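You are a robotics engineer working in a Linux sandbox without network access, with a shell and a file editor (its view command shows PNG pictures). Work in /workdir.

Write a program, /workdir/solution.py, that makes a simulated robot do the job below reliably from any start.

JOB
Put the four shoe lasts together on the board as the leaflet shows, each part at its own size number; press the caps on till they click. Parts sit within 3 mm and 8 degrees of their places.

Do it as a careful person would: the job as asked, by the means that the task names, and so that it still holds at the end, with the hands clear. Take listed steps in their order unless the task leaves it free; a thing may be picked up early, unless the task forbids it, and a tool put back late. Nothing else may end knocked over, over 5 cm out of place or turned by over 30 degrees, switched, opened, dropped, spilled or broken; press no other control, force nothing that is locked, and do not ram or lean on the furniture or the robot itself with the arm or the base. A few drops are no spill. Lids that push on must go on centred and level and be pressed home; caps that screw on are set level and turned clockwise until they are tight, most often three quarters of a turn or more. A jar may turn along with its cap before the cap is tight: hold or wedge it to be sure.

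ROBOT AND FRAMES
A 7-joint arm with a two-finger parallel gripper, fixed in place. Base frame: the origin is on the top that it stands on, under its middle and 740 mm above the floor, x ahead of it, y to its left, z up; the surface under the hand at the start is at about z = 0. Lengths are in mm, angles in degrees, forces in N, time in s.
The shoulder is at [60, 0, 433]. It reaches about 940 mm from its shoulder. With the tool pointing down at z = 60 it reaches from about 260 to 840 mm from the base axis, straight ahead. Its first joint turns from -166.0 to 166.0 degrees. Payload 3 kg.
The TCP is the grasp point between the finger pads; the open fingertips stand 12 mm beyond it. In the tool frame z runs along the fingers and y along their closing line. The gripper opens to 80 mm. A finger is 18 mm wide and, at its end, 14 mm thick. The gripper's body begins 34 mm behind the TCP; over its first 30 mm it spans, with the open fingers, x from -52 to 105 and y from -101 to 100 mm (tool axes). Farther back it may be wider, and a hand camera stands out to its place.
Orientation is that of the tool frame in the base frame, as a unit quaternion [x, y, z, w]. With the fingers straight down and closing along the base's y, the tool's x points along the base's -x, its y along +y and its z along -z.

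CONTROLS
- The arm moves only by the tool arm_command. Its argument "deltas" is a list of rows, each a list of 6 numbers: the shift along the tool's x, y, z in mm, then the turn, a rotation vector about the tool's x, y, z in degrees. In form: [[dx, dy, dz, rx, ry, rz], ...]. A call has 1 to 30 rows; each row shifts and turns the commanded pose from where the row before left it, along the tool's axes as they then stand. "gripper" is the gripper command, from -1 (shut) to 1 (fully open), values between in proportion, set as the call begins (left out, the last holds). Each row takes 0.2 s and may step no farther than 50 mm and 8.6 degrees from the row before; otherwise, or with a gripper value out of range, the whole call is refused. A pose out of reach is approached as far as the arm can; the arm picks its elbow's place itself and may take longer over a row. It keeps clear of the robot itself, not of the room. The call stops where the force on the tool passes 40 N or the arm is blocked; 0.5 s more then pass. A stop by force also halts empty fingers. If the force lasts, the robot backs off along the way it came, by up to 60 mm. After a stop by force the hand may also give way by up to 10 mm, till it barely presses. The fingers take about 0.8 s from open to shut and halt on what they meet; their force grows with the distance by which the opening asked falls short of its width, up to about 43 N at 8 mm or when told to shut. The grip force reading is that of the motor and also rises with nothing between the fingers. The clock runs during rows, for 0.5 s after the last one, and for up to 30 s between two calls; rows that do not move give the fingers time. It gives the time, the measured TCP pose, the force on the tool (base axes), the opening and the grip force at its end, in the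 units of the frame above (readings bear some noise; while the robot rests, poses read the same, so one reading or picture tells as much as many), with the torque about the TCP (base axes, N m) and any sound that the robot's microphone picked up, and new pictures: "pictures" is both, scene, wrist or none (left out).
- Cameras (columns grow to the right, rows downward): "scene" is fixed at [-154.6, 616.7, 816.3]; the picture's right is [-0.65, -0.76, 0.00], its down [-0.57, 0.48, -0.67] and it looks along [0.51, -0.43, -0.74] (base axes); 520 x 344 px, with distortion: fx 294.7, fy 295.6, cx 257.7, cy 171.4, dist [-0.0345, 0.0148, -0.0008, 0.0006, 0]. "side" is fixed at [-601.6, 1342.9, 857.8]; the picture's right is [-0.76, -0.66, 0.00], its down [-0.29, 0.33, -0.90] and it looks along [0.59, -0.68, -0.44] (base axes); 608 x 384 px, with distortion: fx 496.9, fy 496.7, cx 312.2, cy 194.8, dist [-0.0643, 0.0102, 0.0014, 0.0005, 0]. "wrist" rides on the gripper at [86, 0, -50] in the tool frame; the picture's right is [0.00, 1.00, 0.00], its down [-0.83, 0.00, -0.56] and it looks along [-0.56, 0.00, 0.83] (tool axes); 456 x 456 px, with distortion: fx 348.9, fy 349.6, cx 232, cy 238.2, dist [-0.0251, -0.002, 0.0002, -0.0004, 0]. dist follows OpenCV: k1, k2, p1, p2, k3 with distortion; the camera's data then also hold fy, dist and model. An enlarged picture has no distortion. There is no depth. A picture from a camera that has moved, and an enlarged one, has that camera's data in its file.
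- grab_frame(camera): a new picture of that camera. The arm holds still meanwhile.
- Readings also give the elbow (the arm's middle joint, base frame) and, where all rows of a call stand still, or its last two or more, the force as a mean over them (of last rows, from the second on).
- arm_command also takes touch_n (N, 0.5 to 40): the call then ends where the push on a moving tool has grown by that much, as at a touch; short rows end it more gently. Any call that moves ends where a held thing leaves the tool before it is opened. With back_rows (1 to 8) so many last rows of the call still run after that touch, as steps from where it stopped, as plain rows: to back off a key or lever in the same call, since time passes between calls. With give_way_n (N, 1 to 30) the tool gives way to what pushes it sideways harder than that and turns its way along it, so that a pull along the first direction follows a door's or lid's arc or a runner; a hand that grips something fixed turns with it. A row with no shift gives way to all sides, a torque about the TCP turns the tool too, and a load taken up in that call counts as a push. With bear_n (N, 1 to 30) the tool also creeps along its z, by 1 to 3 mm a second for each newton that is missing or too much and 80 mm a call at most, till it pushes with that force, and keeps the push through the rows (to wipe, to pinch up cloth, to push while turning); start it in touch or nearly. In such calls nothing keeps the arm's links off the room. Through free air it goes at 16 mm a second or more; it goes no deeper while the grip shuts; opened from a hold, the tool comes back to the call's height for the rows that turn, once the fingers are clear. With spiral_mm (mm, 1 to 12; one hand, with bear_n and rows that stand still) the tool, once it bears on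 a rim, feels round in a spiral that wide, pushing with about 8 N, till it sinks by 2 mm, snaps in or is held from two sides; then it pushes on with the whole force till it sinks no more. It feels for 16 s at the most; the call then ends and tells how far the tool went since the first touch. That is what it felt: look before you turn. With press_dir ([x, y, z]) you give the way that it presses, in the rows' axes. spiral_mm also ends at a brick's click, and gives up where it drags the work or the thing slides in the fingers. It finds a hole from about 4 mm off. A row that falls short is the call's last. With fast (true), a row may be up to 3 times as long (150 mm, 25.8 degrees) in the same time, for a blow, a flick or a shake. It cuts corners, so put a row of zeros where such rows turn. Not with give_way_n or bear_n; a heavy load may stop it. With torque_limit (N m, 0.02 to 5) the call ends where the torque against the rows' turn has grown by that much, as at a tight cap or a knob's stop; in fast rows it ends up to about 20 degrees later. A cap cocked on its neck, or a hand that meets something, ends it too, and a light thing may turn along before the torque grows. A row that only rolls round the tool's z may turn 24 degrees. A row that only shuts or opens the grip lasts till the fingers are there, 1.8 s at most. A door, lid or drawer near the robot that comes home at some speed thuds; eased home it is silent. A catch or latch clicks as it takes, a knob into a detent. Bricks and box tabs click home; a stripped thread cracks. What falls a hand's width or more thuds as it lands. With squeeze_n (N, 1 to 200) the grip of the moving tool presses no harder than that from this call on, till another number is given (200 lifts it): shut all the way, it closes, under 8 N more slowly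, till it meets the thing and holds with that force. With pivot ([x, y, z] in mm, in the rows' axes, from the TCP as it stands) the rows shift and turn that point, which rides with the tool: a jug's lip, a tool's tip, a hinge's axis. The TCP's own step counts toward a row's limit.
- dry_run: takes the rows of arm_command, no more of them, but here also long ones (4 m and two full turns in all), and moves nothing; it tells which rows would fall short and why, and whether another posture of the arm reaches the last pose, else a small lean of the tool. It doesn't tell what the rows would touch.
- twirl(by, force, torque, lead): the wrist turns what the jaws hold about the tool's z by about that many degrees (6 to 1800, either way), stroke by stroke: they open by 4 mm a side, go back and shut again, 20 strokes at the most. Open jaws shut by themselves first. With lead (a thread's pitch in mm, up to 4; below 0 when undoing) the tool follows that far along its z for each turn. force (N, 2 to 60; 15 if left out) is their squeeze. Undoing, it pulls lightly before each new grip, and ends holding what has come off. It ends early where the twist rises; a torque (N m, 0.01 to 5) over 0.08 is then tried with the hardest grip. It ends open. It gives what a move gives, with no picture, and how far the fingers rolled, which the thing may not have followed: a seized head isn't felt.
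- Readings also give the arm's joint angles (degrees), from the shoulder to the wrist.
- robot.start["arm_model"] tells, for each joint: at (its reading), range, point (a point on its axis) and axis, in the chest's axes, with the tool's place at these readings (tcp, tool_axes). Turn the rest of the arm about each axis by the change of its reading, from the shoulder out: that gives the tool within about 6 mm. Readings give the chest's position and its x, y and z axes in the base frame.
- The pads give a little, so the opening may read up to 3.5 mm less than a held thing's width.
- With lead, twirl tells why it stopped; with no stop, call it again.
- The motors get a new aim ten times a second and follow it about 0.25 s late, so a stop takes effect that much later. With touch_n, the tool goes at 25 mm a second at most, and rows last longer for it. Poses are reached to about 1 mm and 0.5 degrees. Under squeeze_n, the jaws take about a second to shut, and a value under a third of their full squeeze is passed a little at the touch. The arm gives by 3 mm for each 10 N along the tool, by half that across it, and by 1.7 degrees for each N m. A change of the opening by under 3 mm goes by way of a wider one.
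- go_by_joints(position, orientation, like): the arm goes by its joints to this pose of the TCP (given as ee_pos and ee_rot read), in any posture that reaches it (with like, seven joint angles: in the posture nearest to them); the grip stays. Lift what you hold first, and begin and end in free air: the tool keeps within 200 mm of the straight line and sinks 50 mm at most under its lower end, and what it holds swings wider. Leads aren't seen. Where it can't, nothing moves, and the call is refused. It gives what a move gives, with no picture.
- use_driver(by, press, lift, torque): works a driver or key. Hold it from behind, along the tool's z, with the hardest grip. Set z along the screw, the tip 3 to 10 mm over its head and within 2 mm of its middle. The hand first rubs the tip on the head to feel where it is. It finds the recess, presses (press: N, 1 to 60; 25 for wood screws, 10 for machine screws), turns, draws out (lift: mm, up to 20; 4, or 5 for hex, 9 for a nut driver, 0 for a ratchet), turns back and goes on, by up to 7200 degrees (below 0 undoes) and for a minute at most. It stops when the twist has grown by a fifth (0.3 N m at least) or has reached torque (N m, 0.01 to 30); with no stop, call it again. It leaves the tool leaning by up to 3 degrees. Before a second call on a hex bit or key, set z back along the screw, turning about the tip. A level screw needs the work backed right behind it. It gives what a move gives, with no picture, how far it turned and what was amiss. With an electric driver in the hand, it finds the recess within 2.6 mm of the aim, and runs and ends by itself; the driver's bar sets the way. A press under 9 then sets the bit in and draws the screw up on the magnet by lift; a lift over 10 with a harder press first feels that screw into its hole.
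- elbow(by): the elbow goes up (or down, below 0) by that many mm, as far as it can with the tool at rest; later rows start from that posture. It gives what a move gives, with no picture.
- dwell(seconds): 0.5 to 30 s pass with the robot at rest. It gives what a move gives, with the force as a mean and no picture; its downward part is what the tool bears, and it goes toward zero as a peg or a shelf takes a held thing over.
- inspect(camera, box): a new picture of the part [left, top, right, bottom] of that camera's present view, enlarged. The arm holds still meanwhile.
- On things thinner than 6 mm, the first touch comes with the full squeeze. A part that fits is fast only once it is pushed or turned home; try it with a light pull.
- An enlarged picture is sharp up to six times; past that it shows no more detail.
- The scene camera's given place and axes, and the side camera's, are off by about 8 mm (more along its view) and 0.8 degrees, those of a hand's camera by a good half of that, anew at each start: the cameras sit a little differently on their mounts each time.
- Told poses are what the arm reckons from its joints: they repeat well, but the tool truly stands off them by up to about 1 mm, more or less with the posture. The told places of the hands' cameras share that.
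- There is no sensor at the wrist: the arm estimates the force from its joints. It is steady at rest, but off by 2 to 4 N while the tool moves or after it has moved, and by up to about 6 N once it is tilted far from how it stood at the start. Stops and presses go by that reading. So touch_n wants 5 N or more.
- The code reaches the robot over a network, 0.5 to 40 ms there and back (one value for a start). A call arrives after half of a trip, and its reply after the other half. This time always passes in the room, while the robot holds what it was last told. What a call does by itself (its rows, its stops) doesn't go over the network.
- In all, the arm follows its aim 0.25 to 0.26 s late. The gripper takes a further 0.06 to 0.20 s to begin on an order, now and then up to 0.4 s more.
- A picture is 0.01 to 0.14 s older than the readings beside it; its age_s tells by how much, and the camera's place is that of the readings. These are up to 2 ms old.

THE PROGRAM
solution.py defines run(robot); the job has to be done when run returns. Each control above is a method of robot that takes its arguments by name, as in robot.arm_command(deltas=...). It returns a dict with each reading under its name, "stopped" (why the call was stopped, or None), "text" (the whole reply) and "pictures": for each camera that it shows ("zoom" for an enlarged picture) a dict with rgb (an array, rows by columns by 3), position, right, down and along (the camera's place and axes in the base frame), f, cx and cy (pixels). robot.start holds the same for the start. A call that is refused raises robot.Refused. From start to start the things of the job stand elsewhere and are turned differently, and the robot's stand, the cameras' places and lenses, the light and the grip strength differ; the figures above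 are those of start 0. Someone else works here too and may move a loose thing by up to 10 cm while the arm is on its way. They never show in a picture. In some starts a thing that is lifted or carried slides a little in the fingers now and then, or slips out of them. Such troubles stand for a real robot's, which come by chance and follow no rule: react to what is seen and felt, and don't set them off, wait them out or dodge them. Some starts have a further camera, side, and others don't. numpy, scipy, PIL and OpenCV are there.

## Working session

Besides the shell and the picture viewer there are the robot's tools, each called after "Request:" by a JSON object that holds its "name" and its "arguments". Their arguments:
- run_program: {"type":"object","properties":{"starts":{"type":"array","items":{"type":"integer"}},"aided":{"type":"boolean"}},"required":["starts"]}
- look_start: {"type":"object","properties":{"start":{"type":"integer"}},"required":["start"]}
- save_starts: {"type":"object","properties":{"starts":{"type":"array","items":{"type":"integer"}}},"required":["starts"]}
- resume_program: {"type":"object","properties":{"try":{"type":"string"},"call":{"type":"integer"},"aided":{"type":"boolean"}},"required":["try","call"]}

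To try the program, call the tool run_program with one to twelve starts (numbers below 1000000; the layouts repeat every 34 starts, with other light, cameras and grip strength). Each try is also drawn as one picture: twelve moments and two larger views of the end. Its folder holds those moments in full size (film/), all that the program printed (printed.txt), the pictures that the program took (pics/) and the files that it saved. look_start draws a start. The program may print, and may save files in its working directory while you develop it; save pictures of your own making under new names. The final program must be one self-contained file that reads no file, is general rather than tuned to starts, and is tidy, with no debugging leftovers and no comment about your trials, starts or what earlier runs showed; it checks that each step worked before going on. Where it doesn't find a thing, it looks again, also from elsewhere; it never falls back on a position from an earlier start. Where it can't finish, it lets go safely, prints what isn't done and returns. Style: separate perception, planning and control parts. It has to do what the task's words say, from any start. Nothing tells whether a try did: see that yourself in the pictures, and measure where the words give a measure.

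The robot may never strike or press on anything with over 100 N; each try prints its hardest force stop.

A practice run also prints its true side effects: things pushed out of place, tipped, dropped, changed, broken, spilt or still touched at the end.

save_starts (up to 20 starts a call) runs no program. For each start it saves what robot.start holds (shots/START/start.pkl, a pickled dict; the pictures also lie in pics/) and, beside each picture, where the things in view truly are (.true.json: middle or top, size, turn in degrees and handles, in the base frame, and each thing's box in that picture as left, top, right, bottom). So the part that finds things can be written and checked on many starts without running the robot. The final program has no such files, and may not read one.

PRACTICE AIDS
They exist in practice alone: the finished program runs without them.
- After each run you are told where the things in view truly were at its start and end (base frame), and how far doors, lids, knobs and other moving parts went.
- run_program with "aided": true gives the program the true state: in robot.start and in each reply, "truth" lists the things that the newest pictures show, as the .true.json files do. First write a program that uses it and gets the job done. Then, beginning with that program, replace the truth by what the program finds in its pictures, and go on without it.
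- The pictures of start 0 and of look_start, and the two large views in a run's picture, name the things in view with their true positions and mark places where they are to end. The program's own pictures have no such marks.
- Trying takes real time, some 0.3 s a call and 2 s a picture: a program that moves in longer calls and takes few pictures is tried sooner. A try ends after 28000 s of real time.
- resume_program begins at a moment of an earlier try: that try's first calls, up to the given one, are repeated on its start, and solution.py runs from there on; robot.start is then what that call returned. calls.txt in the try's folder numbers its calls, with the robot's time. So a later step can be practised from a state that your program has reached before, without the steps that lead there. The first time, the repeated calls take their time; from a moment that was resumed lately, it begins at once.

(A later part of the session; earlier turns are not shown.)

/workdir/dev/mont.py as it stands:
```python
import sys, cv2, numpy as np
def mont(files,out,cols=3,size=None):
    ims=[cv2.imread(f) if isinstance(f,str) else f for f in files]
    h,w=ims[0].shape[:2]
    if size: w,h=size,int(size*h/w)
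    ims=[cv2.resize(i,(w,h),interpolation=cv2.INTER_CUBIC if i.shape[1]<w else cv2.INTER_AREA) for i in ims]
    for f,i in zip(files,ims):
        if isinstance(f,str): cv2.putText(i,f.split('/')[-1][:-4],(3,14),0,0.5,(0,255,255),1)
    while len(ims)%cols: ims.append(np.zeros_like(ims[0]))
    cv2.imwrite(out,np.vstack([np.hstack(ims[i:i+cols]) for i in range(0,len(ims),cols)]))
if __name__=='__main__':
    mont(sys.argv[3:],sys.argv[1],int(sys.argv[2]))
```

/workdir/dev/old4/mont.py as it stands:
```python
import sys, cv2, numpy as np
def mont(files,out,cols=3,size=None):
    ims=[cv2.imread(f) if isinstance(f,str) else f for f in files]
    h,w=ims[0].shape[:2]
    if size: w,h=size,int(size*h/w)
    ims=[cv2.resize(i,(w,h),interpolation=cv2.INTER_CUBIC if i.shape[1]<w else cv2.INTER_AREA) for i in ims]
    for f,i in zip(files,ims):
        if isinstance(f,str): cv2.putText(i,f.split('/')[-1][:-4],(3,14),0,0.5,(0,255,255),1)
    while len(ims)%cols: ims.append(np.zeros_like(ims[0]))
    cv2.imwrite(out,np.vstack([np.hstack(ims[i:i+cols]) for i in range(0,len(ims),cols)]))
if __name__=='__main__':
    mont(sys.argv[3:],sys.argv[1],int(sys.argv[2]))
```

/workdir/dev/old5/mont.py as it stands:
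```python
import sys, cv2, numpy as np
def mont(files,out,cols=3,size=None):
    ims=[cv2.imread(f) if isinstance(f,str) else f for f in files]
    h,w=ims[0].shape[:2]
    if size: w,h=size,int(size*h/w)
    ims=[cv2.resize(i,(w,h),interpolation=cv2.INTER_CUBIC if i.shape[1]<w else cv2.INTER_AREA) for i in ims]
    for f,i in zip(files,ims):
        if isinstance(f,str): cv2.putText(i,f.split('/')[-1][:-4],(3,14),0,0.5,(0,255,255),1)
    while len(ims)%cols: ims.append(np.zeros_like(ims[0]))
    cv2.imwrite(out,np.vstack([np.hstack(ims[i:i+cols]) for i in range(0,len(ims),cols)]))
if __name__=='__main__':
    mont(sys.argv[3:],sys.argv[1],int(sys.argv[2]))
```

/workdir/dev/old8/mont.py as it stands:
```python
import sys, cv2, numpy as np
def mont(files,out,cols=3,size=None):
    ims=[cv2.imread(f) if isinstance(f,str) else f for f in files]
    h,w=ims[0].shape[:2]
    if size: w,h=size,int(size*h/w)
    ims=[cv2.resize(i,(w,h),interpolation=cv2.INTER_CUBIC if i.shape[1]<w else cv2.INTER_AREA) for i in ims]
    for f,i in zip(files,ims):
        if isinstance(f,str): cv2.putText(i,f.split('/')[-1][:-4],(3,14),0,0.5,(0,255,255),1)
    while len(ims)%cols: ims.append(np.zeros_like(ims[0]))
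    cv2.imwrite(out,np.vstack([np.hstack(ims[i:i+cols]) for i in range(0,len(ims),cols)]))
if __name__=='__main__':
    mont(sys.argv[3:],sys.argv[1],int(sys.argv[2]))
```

Request:
{"name": "run_program", "arguments": {"starts": [3458,3459,3460,3461,3462,3463,3464,3465,3466,3467,3468]}}

```text
start 3458: the program ran to its end; ended at 393 s after 346 calls; force stops 0; side effects: none; picture: runs/047_start3458/film.png
truly, at the start (base frame, mm): heel block middle [26.0, -637.0, 30.0], turned -131.0 degrees; last forepart middle [411.0, -7.0, 25.0], turned 56.0 degrees; heel block middle [304.0, 114.0, 32.0], turned 37.0 degrees; last forepart middle [61.0, -533.0, 27.0], turned -3.0 degrees; heel block middle [-2.0, -392.0, 33.0], turned 34.0 degrees; last forepart middle [633.0, -151.0, 28.0], turned -65.0 degrees; heel block middle [582.0, 40.0, 35.0], turned 2.0 degrees; last forepart middle [-187.0, -298.0, 30.0], turned 165.0 degrees; size cap middle [439.0, 68.0, 6.0], turned -15.0 degrees; size cap middle [8.0, -321.0, 6.0], turned -174.0 degrees; size cap middle [-91.0, -542.0, 6.0], turned -108.0 degrees; size cap middle [663.0, 15.0, 6.0], turned 0.0 degrees; leaflet middle [433.0, -392.0, 133.0], turned -139.0 degrees
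truly, at the end (base frame, mm): heel block middle [393.0, -156.0, 44.0], turned -133.0 degrees; last forepart middle [346.0, -109.0, 39.0], turned -135.0 degrees; heel block middle [330.0, -222.0, 46.0], turned -134.0 degrees; last forepart middle [279.0, -171.0, 41.0], turned -135.0 degrees; heel block middle [267.0, -290.0, 47.0], turned -135.0 degrees; last forepart middle [211.0, -232.0, 42.0], turned -135.0 degrees; heel block middle [204.0, -357.0, 49.0], turned -135.0 degrees; last forepart middle [144.0, -295.0, 44.0], turned -135.0 degrees; size cap middle [397.0, -160.0, 75.0], turned -119.0 degrees; size cap middle [334.0, -227.0, 78.0], turned 60.0 degrees; size cap middle [272.0, -294.0, 81.0], turned 147.0 degrees; size cap middle [209.0, -362.0, 84.0], turned -4.0 degrees; leaflet middle [433.0, -392.0, 133.0], turned -139.0 degrees
All four lasts are together.

start 3459: the program ran to its end; ended at 428 s after 358 calls; force stops 0; side effects: none; picture: runs/047_start3459/film.png
truly, at the start (base frame, mm): heel block middle [98.0, -270.0, 30.0], turned 123.0 degrees; last forepart middle [188.0, 433.0, 25.0], turned -138.0 degrees; heel block middle [258.0, 567.0, 32.0], turned 121.0 degrees; last forepart middle [424.0, -453.0, 27.0], turned 98.0 degrees; heel block middle [295.0, -341.0, 33.0], turned -22.0 degrees; last forepart middle [333.0, 455.0, 28.0], turned 124.0 degrees; heel block middle [44.0, 301.0, 35.0], turned -50.0 degrees; last forepart middle [283.0, -186.0, 30.0], turned 101.0 degrees; size cap middle [125.0, 323.0, 6.0], turned 7.0 degrees; size cap middle [402.0, -209.0, 6.0], turned -122.0 degrees; size cap middle [188.0, -177.0, 6.0], turned -122.0 degrees; size cap middle [356.0, 545.0, 6.0],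 turned 112.0 degrees; leaflet middle [520.0, 99.0, 133.0], turned -92.0 degrees
truly, at the end (base frame, mm): last forepart middle [272.0, 219.0, 39.0], turned -90.0 degrees; heel block middle [340.0, 126.0, 46.0], turned -90.0 degrees; last forepart middle [268.0, 127.0, 41.0], turned -90.0 degrees; heel block middle [343.0, 34.0, 47.0], turned -90.0 degrees; last forepart middle [265.0, 35.0, 42.0], turned -90.0 degrees; heel block middle [346.0, -58.0, 49.0], turned -90.0 degrees; last forepart middle [260.0, -57.0, 44.0], turned -90.0 degrees; size cap middle [343.0, 218.0, 75.0], turned 118.0 degrees; size cap middle [346.0, 126.0, 78.0], turned -173.0 degrees; size cap middle [350.0, 34.0, 81.0], turned -43.0 degrees; size cap middle [353.0, -58.0, 84.0], turned 52.0 degrees; leaflet middle [520.0, 99.0, 133.0], turned -92.0 degrees
All four lasts are together.

start 3460: the program ran to its end; ended at 481 s after 404 calls; force stops 0; side effects: none; picture: runs/047_start3460/film.png
truly, at the start (base frame, mm): heel block middle [132.0, -235.0, 30.0], turned 65.0 degrees; last forepart middle [296.0, 357.0, 25.0], turned -172.0 degrees; heel block middle [500.0, 433.0, 32.0], turned -57.0 degrees; last forepart middle [394.0, -379.0, 27.0], turned 46.0 degrees; heel block middle [496.0, -236.0, 33.0], turned 95.0 degrees; last forepart middle [488.0, 548.0, 28.0], turned -111.0 degrees; heel block middle [232.0, 547.0, 35.0], turned 86.0 degrees; last forepart middle [337.0, -247.0, 30.0], turned 131.0 degrees; size cap middle [55.0, 258.0, 6.0], turned 125.0 degrees; size cap middle [435.0, -291.0, 6.0], turned -123.0 degrees; size cap middle [581.0, -188.0, 6.0], turned 119.0 degrees; size cap middle [433.0, 300.0, 6.0], turned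 -125.0 degrees; leaflet middle [600.0, 61.0, 133.0], turned -91.0 degrees
truly, at the end (base frame, mm): heel block middle [388.0, 218.0, 44.0], turned -90.0 degrees; last forepart middle [321.0, 218.0, 39.0], turned -89.0 degrees; heel block middle [391.0, 126.0, 46.0], turned -90.0 degrees; last forepart middle [319.0, 127.0, 41.0], turned -90.0 degrees; heel block middle [393.0, 34.0, 47.0], turned -90.0 degrees; last forepart middle [314.0, 34.0, 42.0], turned -90.0 degrees; heel block middle [396.0, -58.0, 49.0], turned -89.0 degrees; last forepart middle [309.0, -57.0, 44.0], turned -90.0 degrees; size cap middle [393.0, 218.0, 75.0], turned -143.0 degrees; size cap middle [397.0, 126.0, 78.0], turned -23.0 degrees; size cap middle [400.0, 34.0, 81.0], turned 50.0 degrees; size cap middle [403.0, -58.0, 84.0], turned 6.0 degrees; leaflet middle [600.0, 61.0, 133.0], turned -91.0 degrees
heel 21: the arm stopped: stopped in row 21: the held thing left the tool; the commanded pose is now the measured one
All four lasts are together.

start 3461: the program ran to its end; ended at 625 s after 479 calls; force stops 0; side effects: none; picture: runs/047_start3461/film.png
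truly, at the start (base frame, mm): heel block middle [388.0, -410.0, 30.0], turned 62.0 degrees; last forepart middle [420.0, 424.0, 25.0], turned 162.0 degrees; heel block middle [142.0, 449.0, 32.0], turned 44.0 degrees; last forepart middle [365.0, -243.0, 27.0], turned -34.0 degrees; heel block middle [259.0, -131.0, 33.0], turned 102.0 degrees; last forepart middle [272.0, 511.0, 28.0], turned 15.0 degrees; heel block middle [295.0, 644.0, 35.0], turned 156.0 degrees; size cap middle [487.0, 446.0, 6.0], turned 107.0 degrees; size cap middle [277.0, -323.0, 6.0], turned -46.0 degrees; size cap middle [483.0, -136.0, 6.0], turned 1.0 degrees; size cap middle [564.0, 480.0, 6.0], turned -88.0 degrees
truly, at the end (base frame, mm): heel block middle [389.0, 268.0, 44.0], turned -90.0 degrees; last forepart middle [323.0, 269.0, 39.0], turned -90.0 degrees; heel block middle [391.0, 176.0, 46.0], turned -90.0 degrees; last forepart middle [319.0, 177.0, 41.0], turned -90.0 degrees; heel block middle [394.0, 84.0, 47.0], turned -90.0 degrees; last forepart middle [314.0, 85.0, 42.0], turned -90.0 degrees; heel block middle [396.0, -8.0, 49.0], turned -90.0 degrees; last forepart middle [310.0, -7.0, 44.0], turned -90.0 degrees; size cap middle [394.0, 268.0, 75.0], turned 148.0 degrees; size cap middle [397.0, 176.0, 78.0], turned -156.0 degrees; size cap middle [400.0, 84.0, 81.0], turned -69.0 degrees; size cap middle [403.0, -8.0, 84.0], turned -48.0 degrees; leaflet middle [590.0, 132.0, 133.0], turned -90.0 degrees
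heel 23: the arm stopped: stopped in row 5: the held thing left the tool; the commanded pose is now the measured one
forepart 25: the arm stopped: stopped in row 5: the held thing left the tool; the commanded pose is now the measured one
All four lasts are together.

start 3462: the program ran to its end; ended at 498 s after 419 calls; force stops 1, the hardest at 40 N; side effects: none; picture: runs/047_start3462/film.png
truly, at the start (base frame, mm): heel block middle [376.0, -107.0, 30.0], turned -141.0 degrees; last forepart middle [-24.0, 398.0, 25.0], turned -137.0 degrees; heel block middle [-44.0, 275.0, 32.0], turned 70.0 degrees; last forepart middle [562.0, 32.0, 27.0], turned -113.0 degrees; heel block middle [252.0, -67.0, 33.0], turned 80.0 degrees; last forepart middle [-99.0, 611.0, 28.0], turned 131.0 degrees; heel block middle [-11.0, 532.0, 35.0], turned 115.0 degrees; last forepart middle [448.0, 122.0, 30.0], turned -25.0 degrees; size cap middle [71.0, 516.0, 6.0], turned 171.0 degrees; size cap middle [571.0, 131.0, 6.0], turned -5.0 degrees; size cap middle [454.0, -181.0, 6.0], turned 74.0 degrees; size cap middle [171.0, 690.0, 6.0], turned 35.0 degrees; leaflet middle [395.0, 439.0, 133.0], turned -46.0 degrees
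truly, at the end (base frame, mm): heel block middle [156.0, 393.0, 44.0], turned -45.0 degrees; last forepart middle [109.0, 348.0, 39.0], turned -45.0 degrees; heel block middle [223.0, 330.0, 46.0], turned -45.0 degrees; last forepart middle [171.0, 279.0, 41.0], turned -44.0 degrees; heel block middle [290.0, 267.0, 47.0], turned -45.0 degrees; last forepart middle [233.0, 211.0, 42.0], turned -44.0 degrees; heel block middle [356.0, 203.0, 49.0], turned -45.0 degrees; last forepart middle [295.0, 143.0, 44.0], turned -45.0 degrees; size cap middle [159.0, 397.0, 75.0], turned -135.0 degrees; size cap middle [227.0, 334.0, 78.0], turned -139.0 degrees; size cap middle [294.0, 272.0, 81.0], turned 59.0 degrees; size cap middle [361.0, 208.0, 84.0], turned -104.0 degrees; leaflet middle [395.0, 439.0, 133.0], turned -46.0 degrees
heel 21: it is not between the fingers
forepart 25: the arm stopped: stopped in row 9: the held thing left the tool; the commanded pose is now the measured one
All four lasts are together.

start 3463: the program ran to its end; ended at 488 s after 412 calls; force stops 0; side effects: none; picture: runs/047_start3463/film.png
truly, at the start (base frame, mm): heel block middle [144.0, -374.0, 30.0], turned 20.0 degrees; last forepart middle [447.0, 298.0, 25.0], turned 91.0 degrees; heel block middle [152.0, 315.0, 32.0], turned 132.0 degrees; last forepart middle [262.0, -481.0, 27.0], turned -134.0 degrees; heel block middle [336.0, -311.0, 33.0], turned 74.0 degrees; last forepart middle [410.0, 419.0, 28.0], turned 88.0 degrees; heel block middle [289.0, 346.0, 35.0], turned 148.0 degrees; last forepart middle [294.0, -228.0, 30.0], turned -86.0 degrees; size cap middle [518.0, 358.0, 6.0], turned -66.0 degrees; size cap middle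 [588.0, -272.0, 6.0], turned -45.0 degrees; size cap middle [465.0, -279.0, 6.0], turned 144.0 degrees; size cap middle [367.0, 257.0, 6.0], turned 99.0 degrees; leaflet middle [582.0, 2.0, 133.0], turned -93.0 degrees
truly, at the end (base frame, mm): heel block middle [388.0, 168.0, 44.0], turned -89.0 degrees; last forepart middle [321.0, 169.0, 39.0], turned -90.0 degrees; heel block middle [390.0, 76.0, 46.0], turned -89.0 degrees; last forepart middle [318.0, 77.0, 41.0], turned -90.0 degrees; heel block middle [394.0, -16.0, 47.0], turned -90.0 degrees; last forepart middle [315.0, -15.0, 42.0], turned -90.0 degrees; heel block middle [396.0, -108.0, 49.0], turned -90.0 degrees; last forepart middle [310.0, -107.0, 44.0], turned -90.0 degrees; size cap middle [393.0, 168.0, 75.0], turned 134.0 degrees; size cap middle [396.0, 76.0, 78.0], turned -89.0 degrees; size cap middle [400.0, -16.0, 81.0], turned 33.0 degrees; size cap middle [403.0, -108.0, 84.0], turned 159.0 degrees; leaflet middle [582.0, 2.0, 133.0], turned -93.0 degrees
heel 23: it is not between the fingers
All four lasts are together.

start 3464: the program ran to its end; ended at 481 s after 392 calls; force stops 0; side effects: none; picture: runs/047_start3464/film.png
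truly, at the start (base frame, mm): heel block middle [416.0, -180.0, 30.0], turned -64.0 degrees; last forepart middle [157.0, 347.0, 25.0], turned 78.0 degrees; heel block middle [-85.0, 304.0, 32.0], turned -147.0 degrees; last forepart middle [682.0, -138.0, 27.0], turned -102.0 degrees; heel block middle [318.0, -159.0, 33.0], turned -79.0 degrees; last forepart middle [209.0, 471.0, 28.0], turned 104.0 degrees; heel block middle [127.0, 553.0, 35.0], turned 85.0 degrees; last forepart middle [573.0, -6.0, 30.0], turned 168.0 degrees; size cap middle [-10.0, 350.0, 6.0], turned 36.0 degrees; size cap middle [393.0, -311.0, 6.0], turned -102.0 degrees; size cap middle [548.0, -115.0, 6.0], turned 40.0 degrees; size cap middle [-70.0, 421.0, 6.0], turned -108.0 degrees; leaflet middle [467.0, 297.0, 133.0], turned -45.0 degrees
truly, at the end (base frame, mm): heel block middle [226.0, 251.0, 44.0], turned -46.0 degrees; last forepart middle [178.0, 206.0, 39.0], turned -46.0 degrees; heel block middle [293.0, 188.0, 46.0], turned -45.0 degrees; last forepart middle [241.0, 138.0, 41.0], turned -45.0 degrees; heel block middle [361.0, 126.0, 47.0], turned -46.0 degrees; last forepart middle [303.0, 71.0, 42.0], turned -46.0 degrees; heel block middle [428.0, 62.0, 49.0], turned -45.0 degrees; last forepart middle [365.0, 2.0, 44.0], turned -45.0 degrees; size cap middle [230.0, 255.0, 75.0], turned 81.0 degrees; size cap middle [298.0, 193.0, 78.0], turned 73.0 degrees; size cap middle [365.0, 130.0, 81.0], turned 124.0 degrees; size cap middle [433.0, 67.0, 84.0], turned 47.0 degrees; leaflet middle [467.0, 297.0, 133.0], turned -45.0 degrees
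All four lasts are together.

start 3465: the program ran to its end; ended at 383 s after 349 calls; force stops 0; side effects: none; picture: runs/047_start3465/film.png
truly, at the start (base frame, mm): heel block middle [124.0, -429.0, 30.0], turned -28.0 degrees; last forepart middle [419.0, 468.0, 25.0], turned -137.0 degrees; heel block middle [408.0, 267.0, 32.0], turned -23.0 degrees; last forepart middle [382.0, -398.0, 27.0], turned 161.0 degrees; heel block middle [258.0, -484.0, 33.0], turned -100.0 degrees; last forepart middle [517.0, 294.0, 28.0], turned 37.0 degrees; heel block middle [143.0, 396.0, 35.0], turned -176.0 degrees; last forepart middle [449.0, -296.0, 30.0], turned -92.0 degrees; size cap middle [258.0, 284.0, 6.0], turned 69.0 degrees; size cap middle [239.0, -283.0, 6.0], turned 103.0 degrees; size cap middle [348.0, -306.0, 6.0], turned 23.0 degrees; size cap middle [337.0, 199.0, 6.0], turned 144.0 degrees; leaflet middle [597.0, -19.0, 133.0], turned -92.0 degrees
truly, at the end (base frame, mm): heel block middle [388.0, 118.0, 44.0], turned -88.0 degrees; last forepart middle [321.0, 118.0, 39.0], turned -90.0 degrees; heel block middle [391.0, 26.0, 46.0], turned -90.0 degrees; last forepart middle [318.0, 28.0, 41.0], turned -90.0 degrees; heel block middle [394.0, -66.0, 47.0], turned -92.0 degrees; last forepart middle [314.0, -64.0, 42.0], turned -90.0 degrees; heel block middle [396.0, -158.0, 49.0], turned -90.0 degrees; last forepart middle [310.0, -157.0, 44.0], turned -90.0 degrees; size cap middle [393.0, 118.0, 75.0], turned 11.0 degrees; size cap middle [397.0, 26.0, 78.0], turned 132.0 degrees; size cap middle [400.0, -66.0, 81.0], turned 2.0 degrees; size cap middle [403.0, -158.0, 84.0], turned 63.0 degrees;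 leaflet middle [597.0, -19.0, 133.0], turned -92.0 degrees
All four lasts are together.

start 3466: the program ran to its end; ended at 493 s after 412 calls; force stops 0; side effects: none; picture: runs/047_start3466/film.png
truly, at the start (base frame, mm): heel block middle [591.0, -356.0, 30.0], turned -168.0 degrees; last forepart middle [479.0, 413.0, 25.0], turned 59.0 degrees; heel block middle [202.0, 413.0, 32.0], turned -48.0 degrees; last forepart middle [506.0, -562.0, 27.0], turned -86.0 degrees; heel block middle [135.0, -252.0, 33.0], turned -30.0 degrees; last forepart middle [448.0, 228.0, 28.0], turned -79.0 degrees; heel block middle [296.0, 321.0, 35.0], turned 166.0 degrees; last forepart middle [350.0, -400.0, 30.0], turned -7.0 degrees; size cap middle [223.0, 222.0, 6.0], turned -55.0 degrees; size cap middle [454.0, -352.0, 6.0], turned 27.0 degrees; size cap middle [398.0, -522.0, 6.0], turned 0.0 degrees; size cap middle [235.0, 155.0, 6.0], turned 160.0 degrees; leaflet middle [597.0, -50.0, 133.0], turned -89.0 degrees
truly, at the end (base frame, mm): heel block middle [388.0, 68.0, 44.0], turned -90.0 degrees; last forepart middle [322.0, 69.0, 39.0], turned -90.0 degrees; heel block middle [391.0, -24.0, 46.0], turned -89.0 degrees; last forepart middle [318.0, -24.0, 41.0], turned -90.0 degrees; heel block middle [394.0, -116.0, 47.0], turned -90.0 degrees; last forepart middle [315.0, -115.0, 42.0], turned -90.0 degrees; heel block middle [396.0, -208.0, 49.0], turned -90.0 degrees; last forepart middle [310.0, -207.0, 44.0], turned -90.0 degrees; size cap middle [393.0, 68.0, 75.0], turned -115.0 degrees; size cap middle [397.0, -24.0, 78.0], turned 18.0 degrees; size cap middle [400.0, -116.0, 81.0], turned 100.0 degrees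; size cap middle [403.0, -208.0, 84.0], turned 20.0 degrees; leaflet middle [597.0, -50.0, 133.0], turned -89.0 degrees
forepart 23: the fingers did not close on it
forepart 25: it is no longer where it was
All four lasts are together.

start 3467: the program ran to its end; ended at 508 s after 417 calls; force stops 0; side effects: none; picture: runs/047_start3467/film.png
truly, at the start (base frame, mm): heel block middle [260.0, -277.0, 30.0], turned 159.0 degrees; last forepart middle [263.0, 304.0, 25.0], turned 71.0 degrees; heel block middle [477.0, 513.0, 32.0], turned 16.0 degrees; last forepart middle [183.0, -339.0, 27.0], turned 3.0 degrees; heel block middle [383.0, -265.0, 33.0], turned -142.0 degrees; last forepart middle [302.0, 399.0, 28.0], turned -84.0 degrees; heel block middle [303.0, 546.0, 35.0], turned -26.0 degrees; last forepart middle [410.0, -162.0, 30.0], turned 89.0 degrees; size cap middle [514.0, 423.0, 6.0], turned -85.0 degrees; size cap middle [550.0, -115.0, 6.0], turned 172.0 degrees; size cap middle [503.0, -301.0, 6.0], turned 173.0 degrees; size cap middle [60.0, 448.0, 6.0], turned -32.0 degrees
truly, at the end (base frame, mm): heel block middle [388.0, 218.0, 44.0], turned -90.0 degrees; last forepart middle [321.0, 219.0, 39.0], turned -90.0 degrees; heel block middle [391.0, 126.0, 46.0], turned -91.0 degrees; last forepart middle [318.0, 127.0, 41.0], turned -90.0 degrees; heel block middle [393.0, 34.0, 47.0], turned -90.0 degrees; last forepart middle [313.0, 35.0, 42.0], turned -90.0 degrees; heel block middle [397.0, -58.0, 49.0], turned -90.0 degrees; last forepart middle [310.0, -57.0, 44.0], turned -90.0 degrees; size cap middle [393.0, 218.0, 75.0], turned -145.0 degrees; size cap middle [397.0, 126.0, 78.0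], turned 71.0 degrees; size cap middle [400.0, 34.0, 81.0], turned 45.0 degrees; size cap middle [404.0, -58.0, 84.0], turned 159.0 degrees; leaflet middle [580.0, 160.0, 133.0], turned -92.0 degrees
heel 21: the arm stopped: the held thing left the tool; the commanded pose is now the measured one
heel 23: it is not between the fingers
All four lasts are together.

start 3468: the program ran to its end; ended at 428 s after 358 calls; force stops 0; side effects: none; picture: runs/047_start3468/film.png
truly, at the start (base frame, mm): heel block middle [416.0, -269.0, 30.0], turned -24.0 degrees; last forepart middle [297.0, 326.0, 25.0], turned 175.0 degrees; heel block middle [85.0, 460.0, 32.0], turned -32.0 degrees; last forepart middle [404.0, -376.0, 27.0], turned 5.0 degrees; heel block middle [301.0, -373.0, 33.0], turned 92.0 degrees; last forepart middle [492.0, 475.0, 28.0], turned 70.0 degrees; heel block middle [469.0, 338.0, 35.0], turned -80.0 degrees; last forepart middle [280.0, -186.0, 30.0], turned 102.0 degrees; size cap middle [323.0, 552.0, 6.0], turned -30.0 degrees; size cap middle [603.0, -262.0, 6.0], turned 25.0 degrees; size cap middle [337.0, -262.0, 6.0], turned 104.0 degrees; size cap middle [72.0, 278.0, 6.0], turned 44.0 degrees
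truly, at the end (base frame, mm): heel block middle [388.0, 218.0, 44.0], turned -89.0 degrees; last forepart middle [322.0, 219.0, 39.0], turned -90.0 degrees; heel block middle [390.0, 126.0, 46.0], turned -89.0 degrees; last forepart middle [318.0, 126.0, 41.0], turned -90.0 degrees; heel block middle [393.0, 34.0, 47.0], turned -90.0 degrees; last forepart middle [314.0, 35.0, 42.0], turned -90.0 degrees; heel block middle [396.0, -58.0, 49.0], turned -89.0 degrees; last forepart middle [310.0, -58.0, 44.0], turned -90.0 degrees; size cap middle [394.0, 218.0, 75.0], turned 11.0 degrees; size cap middle [396.0, 126.0, 78.0], turned 136.0 degrees; size cap middle [400.0, 34.0, 81.0], turned 114.0 degrees; size cap middle [403.0, -58.0, 84.0], turned 135.0 degrees; leaflet middle [591.0, 38.0, 133.0], turned -90.0 degrees
All four lasts are together.
```

```bash
cd /workdir; cmp solution.py dev/old8/solution.py && echo same; python - <<'EOF'
import ast,re,tokenize,io
src=open('solution.py').read(); t=ast.parse(src)
names=[]
for n in ast.walk(t):
    if isinstance(n,(ast.FunctionDef,ast.ClassDef)): names.append(n.name)
for n in t.body:
    if isinstance(n,ast.Assign):
        for x in ast.walk(n.targets[0]):
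            if isinstance(x,ast.Name): names.append(x.id)
    if isinstance(n,(ast.Import,ast.ImportFrom)):
        names+= [(a.asname or a.name).split('.')[0] for a in n.names]
print('unused:',[n for n in names if len(re.findall(r'\b'+n+r'\b',src))<2 and not n.startswith('__')])
print('imports:',[ast.unparse(n) for n in t.body if isinstance(n,(ast.Import,ast.ImportFrom))])
for tok in tokenize.generate_tokens(io.StringIO(src).readline):
    if tok.type==tokenize.COMMENT and '=====' not in tok.string: print(tok.start[0],tok.string[:130])
EOF
sed -n 1,25p solution.py; grep -n -i "truth\|trial\|earlier\|practice\|sleep" solution.py; grep -n "print(" solution.py
```

```text
same
unused: ['run']
imports: ['import heapq', 'import itertools', 'from contextlib import suppress', 'from dataclasses import dataclass, field', 'from functools import lru_cache, reduce', 'import cv2', 'import numpy as np', 'from scipy import ndimage', 'from scipy.interpolate import PchipInterpolator', 'from scipy.optimize import least_squares, linear_sum_assignment', 'from scipy.spatial import ConvexHull, KDTree', 'from scipy.spatial.transform import Rotation']
21 # Geometry
22 #
23 # The frame of a last lies in its sole, in the middle of the joint, with x toward the toe. The board's frame is that of
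24 # a last in the middle of the board. The frame of a cap lies in the middle of its open end.
47 # The profile of the smallest last from heel (0) to toe (1). Each section is the upper half of a superellipse.
50 # along, width, middle, top, sole, exponent
321 # Perception
322 #
323 # Everything is measured with the wrist camera, by laying the known shapes over its pictures.
424 # ---- Colours: each gives about 1 for its colour and 0 for others -----------------------------------------------------
463 # ---- The board and the camera's mount --------------------------------------------------------------------------------
566 # ---- The leaflet and the wall ----------------------------------------------------------------------------------------
620 # ---- Parts and caps --------------------------------------------------------------------------------------------------
1002 # Planning
1003 #
1004 # A grasp is the tool's pose in the frame of the thing. A way is a list of tool poses with straight moves between them.
1005 # A posture is the seven joint angles.
1014 # palm, with the handle and the cable behind it
1015 # block on the palm
1016 # camera
1017 # its stalk
1018 # flange
1625 # Control
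1735 # ---- Getting about -----------------------------------------------------------------------------------------------
1799 # ---- Finding things ----------------------------------------------------------------------------------------------
1869 # ---- Taking and letting go ---------------------------------------------------------------------------------------
1985 # this speaks strongly against the grasp
2014 # ---- The three steps of the leaflet ------------------------------------------------------------------------------
2114 # ---- The whole job -----------------------------------------------------------------------------------------------
2165 # one slip does not yet speak against a grasp
"""Put four shoe lasts together on their board: heels on the pegs, foreparts down the dovetails, caps on the pins.

The file has four parts: geometry, perception, planning and control.
Lengths are in mm, angles in degrees, and poses are 4 x 4 matrices in the base frame unless named otherwise.
"""
import heapq
import itertools
from contextlib import suppress
from dataclasses import dataclass, field
from functools import lru_cache, reduce

import cv2
import numpy as np
from scipy import ndimage
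from scipy.interpolate import PchipInterpolator
from scipy.optimize import least_squares, linear_sum_assignment
from scipy.spatial import ConvexHull, KDTree
from scipy.spatial.transform import Rotation

# ======================================================================================================================
# Geometry
#
# The frame of a last lies in its sole, in the middle of the joint, with x toward the toe. The board's frame is that of
# a last in the middle of the board. The frame of a cap lies in the middle of its open end.
# ======================================================================================================================
541:    def errors(trial, traces, scale):
543:            view.calibrate(trial[3:])
544:        found = [outline_errors(view, board_pose(*trial[:3]), trace) for view, trace in zip(views, traces)]
545:        return np.r_[scale * np.arcsinh(np.concatenate(found) / scale), trial[3:] * [0.4, 0.4, 0.4, 6, 6, 6]]
561:            lambda trial: np.r_[outline_errors(view, board_pose(*trial), trace), (trial - start) * [0.4, 0.4, 3.0]],
2177:            print(f"{self.current}: {trouble}")
2205:        print(trouble)
2207:    print("Not done: " + ", ".join(left) if left else "All four lasts are together.")
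```

```bash
cd /workdir; cat > dev/endcheck47.py <<'EOF'
import numpy as np
N=None
D={
3447:(-90,[(388,168,-90),(323,169,-90),(391,76,-90),(317,77,-90),(394,-16,-90),(315,-15,-90),(397,-108,-90),(311,-107,-90)],[(394,168),(397,76),(400,-16),(404,-108)]),
3448:(-90,[(388,118,-90),(322,119,-90),(391,26,-90),(319,27,-90),(393,-66,-91),(314,-64,-90),(396,-158,-90),(310,-157,-90)],[(393,118),(397,26),(400,-66),(403,-158)]),
3449:(-90,[(388,168,-90),(322,169,-90),(390,76,-90),(317,77,-90),(393,-16,-90),(314,-15,-90),(396,-108,-90),(310,-106,-90)],[(393,168),(396,76),(400,-16),(403,-108)]),
3450:(-90,[(338,168,-90),(273,169,-90),(340,76,-90),(268,77,-90),(343,-16,-90),(264,-14,-90),(346,-108,-90),(261,-106,-91)],[(344,168),(346,76),(350,-16),(353,-108)]),
3451:(-90,[(388,68,-90),(323,69,-90),(391,-24,-90),(318,-23,-90),(393,-116,-90),(314,-115,-90),(396,-208,-90),(310,-207,-90)],[(393,68),(397,-24),(400,-116),(403,-208)]),
3452:(-90,[(388,68,-90),(321,69,-90),(390,-24,-90),(318,-22,-90),(393,-116,-90),(314,-115,-89),(396,-208,-90),(310,-206,-90)],[(394,68),(396,-24),(400,-116),(403,-208)]),
3453:(-90,[(388,268,-90),(322,269,-90),(390,176,-90),(317,177,-90),(394,84,-90),(313,85,-90),(396,-8,-90),(310,-7,-90)],[(394,268),(396,176),(400,84),(403,-8)]),
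3454:(-90,[(388,268,-90),(323,269,-90),(391,176,-91),(317,178,-90),(393,84,-90),(314,85,-90),(396,-8,-90),(311,-7,-90)],[(393,268),(397,176),(400,84),(403,-8)]),
3455:(-90,[(388,168,-89),(322,169,-89),(390,76,-91),(318,77,-89),(393,-16,-90),(314,-16,-89),(396,-108,-89),(309,-108,-89)],[(393,168),(396,76),(400,-16),(403,-108)]),
3456:(-90,[(388,168,-90),(322,169,-90),(390,76,-90),(317,77,-90),(393,-16,-90),(314,-15,-90),(396,-108,-90),(310,-108,-89)],[(393,168),(396,76),(400,-16),(403,-108)]),
3457:(-135,[(464,-85,-135),(418,-37,-135),(401,-152,-135),(350,-100,-135),(337,-218,-136),(282,-162,-135),(274,-286,-135),(214,-224,-135)],[(468,-89),(405,-156),(342,-223),(279,-291)]),
3458:(-135,[(393,-156,-133),(346,-109,-135),(330,-222,-134),(279,-171,-135),(267,-290,-135),(211,-232,-135),(204,-357,-135),(144,-295,-135)],[(397,-160),(334,-227),(272,-294),(209,-362)]),
3459:(-90,[N,(272,219,-90),(340,126,-90),(268,127,-90),(343,34,-90),(265,35,-90),(346,-58,-90),(260,-57,-90)],[(343,218),(346,126),(350,34),(353,-58)]),
3460:(-90,[(388,218,-90),(321,218,-89),(391,126,-90),(319,127,-90),(393,34,-90),(314,34,-90),(396,-58,-89),(309,-57,-90)],[(393,218),(397,126),(400,34),(403,-58)]),
3461:(-90,[(389,268,-90),(323,269,-90),(391,176,-90),(319,177,-90),(394,84,-90),(314,85,-90),(396,-8,-90),(310,-7,-90)],[(394,268),(397,176),(400,84),(403,-8)]),
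3462:(-45,[(156,393,-45),(109,348,-45),(223,330,-45),(171,279,-44),(290,267,-45),(233,211,-44),(356,203,-45),(295,143,-45)],[(159,397),(227,334),(294,272),(361,208)]),
3463:(-90,[(388,168,-89),(321,169,-90),(390,76,-89),(318,77,-90),(394,-16,-90),(315,-15,-90),(396,-108,-90),(310,-107,-90)],[(393,168),(396,76),(400,-16),(403,-108)]),
3464:(-45,[(226,251,-46),(178,206,-46),(293,188,-45),(241,138,-45),(361,126,-46),(303,71,-46),(428,62,-45),(365,2,-45)],[(230,255),(298,193),(365,130),(433,67)]),
3465:(-90,[(388,118,-88),(321,118,-90),(391,26,-90),(318,28,-90),(394,-66,-92),(314,-64,-90),(396,-158,-90),(310,-157,-90)],[(393,118),(397,26),(400,-66),(403,-158)]),
3466:(-90,[(388,68,-90),(322,69,-90),(391,-24,-89),(318,-24,-90),(394,-116,-90),(315,-115,-90),(396,-208,-90),(310,-207,-90)],[(393,68),(397,-24),(400,-116),(403,-208)]),
3467:(-90,[(388,218,-90),(321,219,-90),(391,126,-91),(318,127,-90),(393,34,-90),(313,35,-90),(397,-58,-90),(310,-57,-90)],[(393,218),(397,126),(400,34),(404,-58)]),
3468:(-90,[(388,218,-89),(322,219,-90),(390,126,-89),(318,126,-90),(393,34,-90),(314,35,-90),(396,-58,-89),(310,-58,-90)],[(394,218),(396,126),(400,34),(403,-58)]),
}
EOF
sed -n '/^S=(21/,$p' dev/endcheck.py >> dev/endcheck47.py; python dev/endcheck47.py
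echo; cat runs/04[567]_start*/printed.txt | sed 's/^[a-z]* 2[1357]: //; s/stopped in row [0-9]*: //' | cut -c1-70 | sort | uniq -c | sort -rn
echo tries with slips: $(grep -l "left the tool" runs/04[567]_start*/printed.txt | wc -l)
for d in runs/04[567]_start*; do cmp -s $d/solution.py solution.py || echo differs $d; done
python dev/mont.py /tmp/m3459.png 4 $(ls runs/047_start3459/pics/*.png | tail -4)
```

```text
3447 board [360.3  30. ] worst part 1.9 mm, 0 deg worst cap 0.5
3448 board [359.8 -20. ] worst part 1.0 mm, 1 deg worst cap 0.4
3449 board [359.6  30. ] worst part 1.1 mm, 0 deg worst cap 0.4
3450 board [309.8  30. ] worst part 1.1 mm, 1 deg worst cap 0.7
3451 board [359.8 -70. ] worst part 0.7 mm, 0 deg worst cap 0.4
3452 board [359.8 -70. ] worst part 1.4 mm, 1 deg worst cap 0.6
3453 board [359.8 130. ] worst part 1.4 mm, 0 deg worst cap 0.6
3454 board [359.8 130. ] worst part 1.6 mm, 1 deg worst cap 0.4
3455 board [359.6  30. ] worst part 1.6 mm, 1 deg worst cap 0.4
3456 board [359.6  30. ] worst part 1.1 mm, 1 deg worst cap 0.4
3457 board [ 346.3 -162.6] worst part 0.8 mm, 1 deg worst cap 0.4
3458 board [ 275.8 -233.6] worst part 1.7 mm, 2 deg worst cap 0.6
3459 board [309.6  80. ] worst part 0.9 mm, 0 deg worst cap 0.4
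3460 board [359.8  80. ] worst part 1.7 mm, 1 deg worst cap 0.4
3461 board [360.1 130. ] worst part 0.9 mm, 0 deg worst cap 0.3
3462 board [233.1 275.6] worst part 1.0 mm, 1 deg worst cap 0.7
3463 board [359.6  30. ] worst part 1.1 mm, 1 deg worst cap 0.4
3464 board [304.3 134.1] worst part 1.5 mm, 1 deg worst cap 0.7
3465 board [359.8 -20. ] worst part 1.7 mm, 2 deg worst cap 0.4
3466 board [359.8 -70. ] worst part 1.2 mm, 1 deg worst cap 0.4
3467 board [360.1  80. ] worst part 1.6 mm, 1 deg worst cap 0.7
3468 board [359.8  80. ] worst part 1.2 mm, 1 deg worst cap 0.6

     34 All four lasts are together.
     23 the arm stopped: the held thing left the tool; the commanded pose is n
      6 it is not between the fingers
      2 the fingers did not close on it
      2 the arm stopped: the force on the tool changed by as much as was asked
      2 it is no longer where it was
      2 it has shifted in the fingers
      1 the arm stopped: out of reach
      1 something is in the way
      1 it does not lie as it seemed to
      1 it does not go into the dovetail
tries with slips: 13
```

View /tmp/m3459.png

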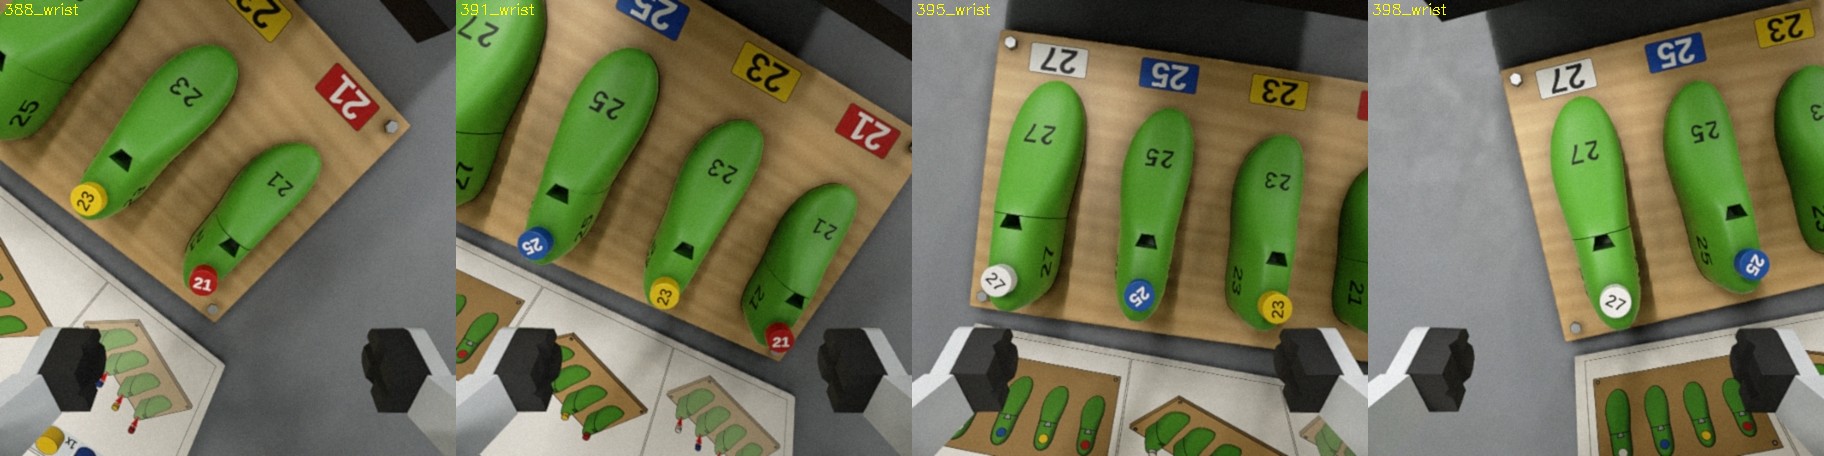

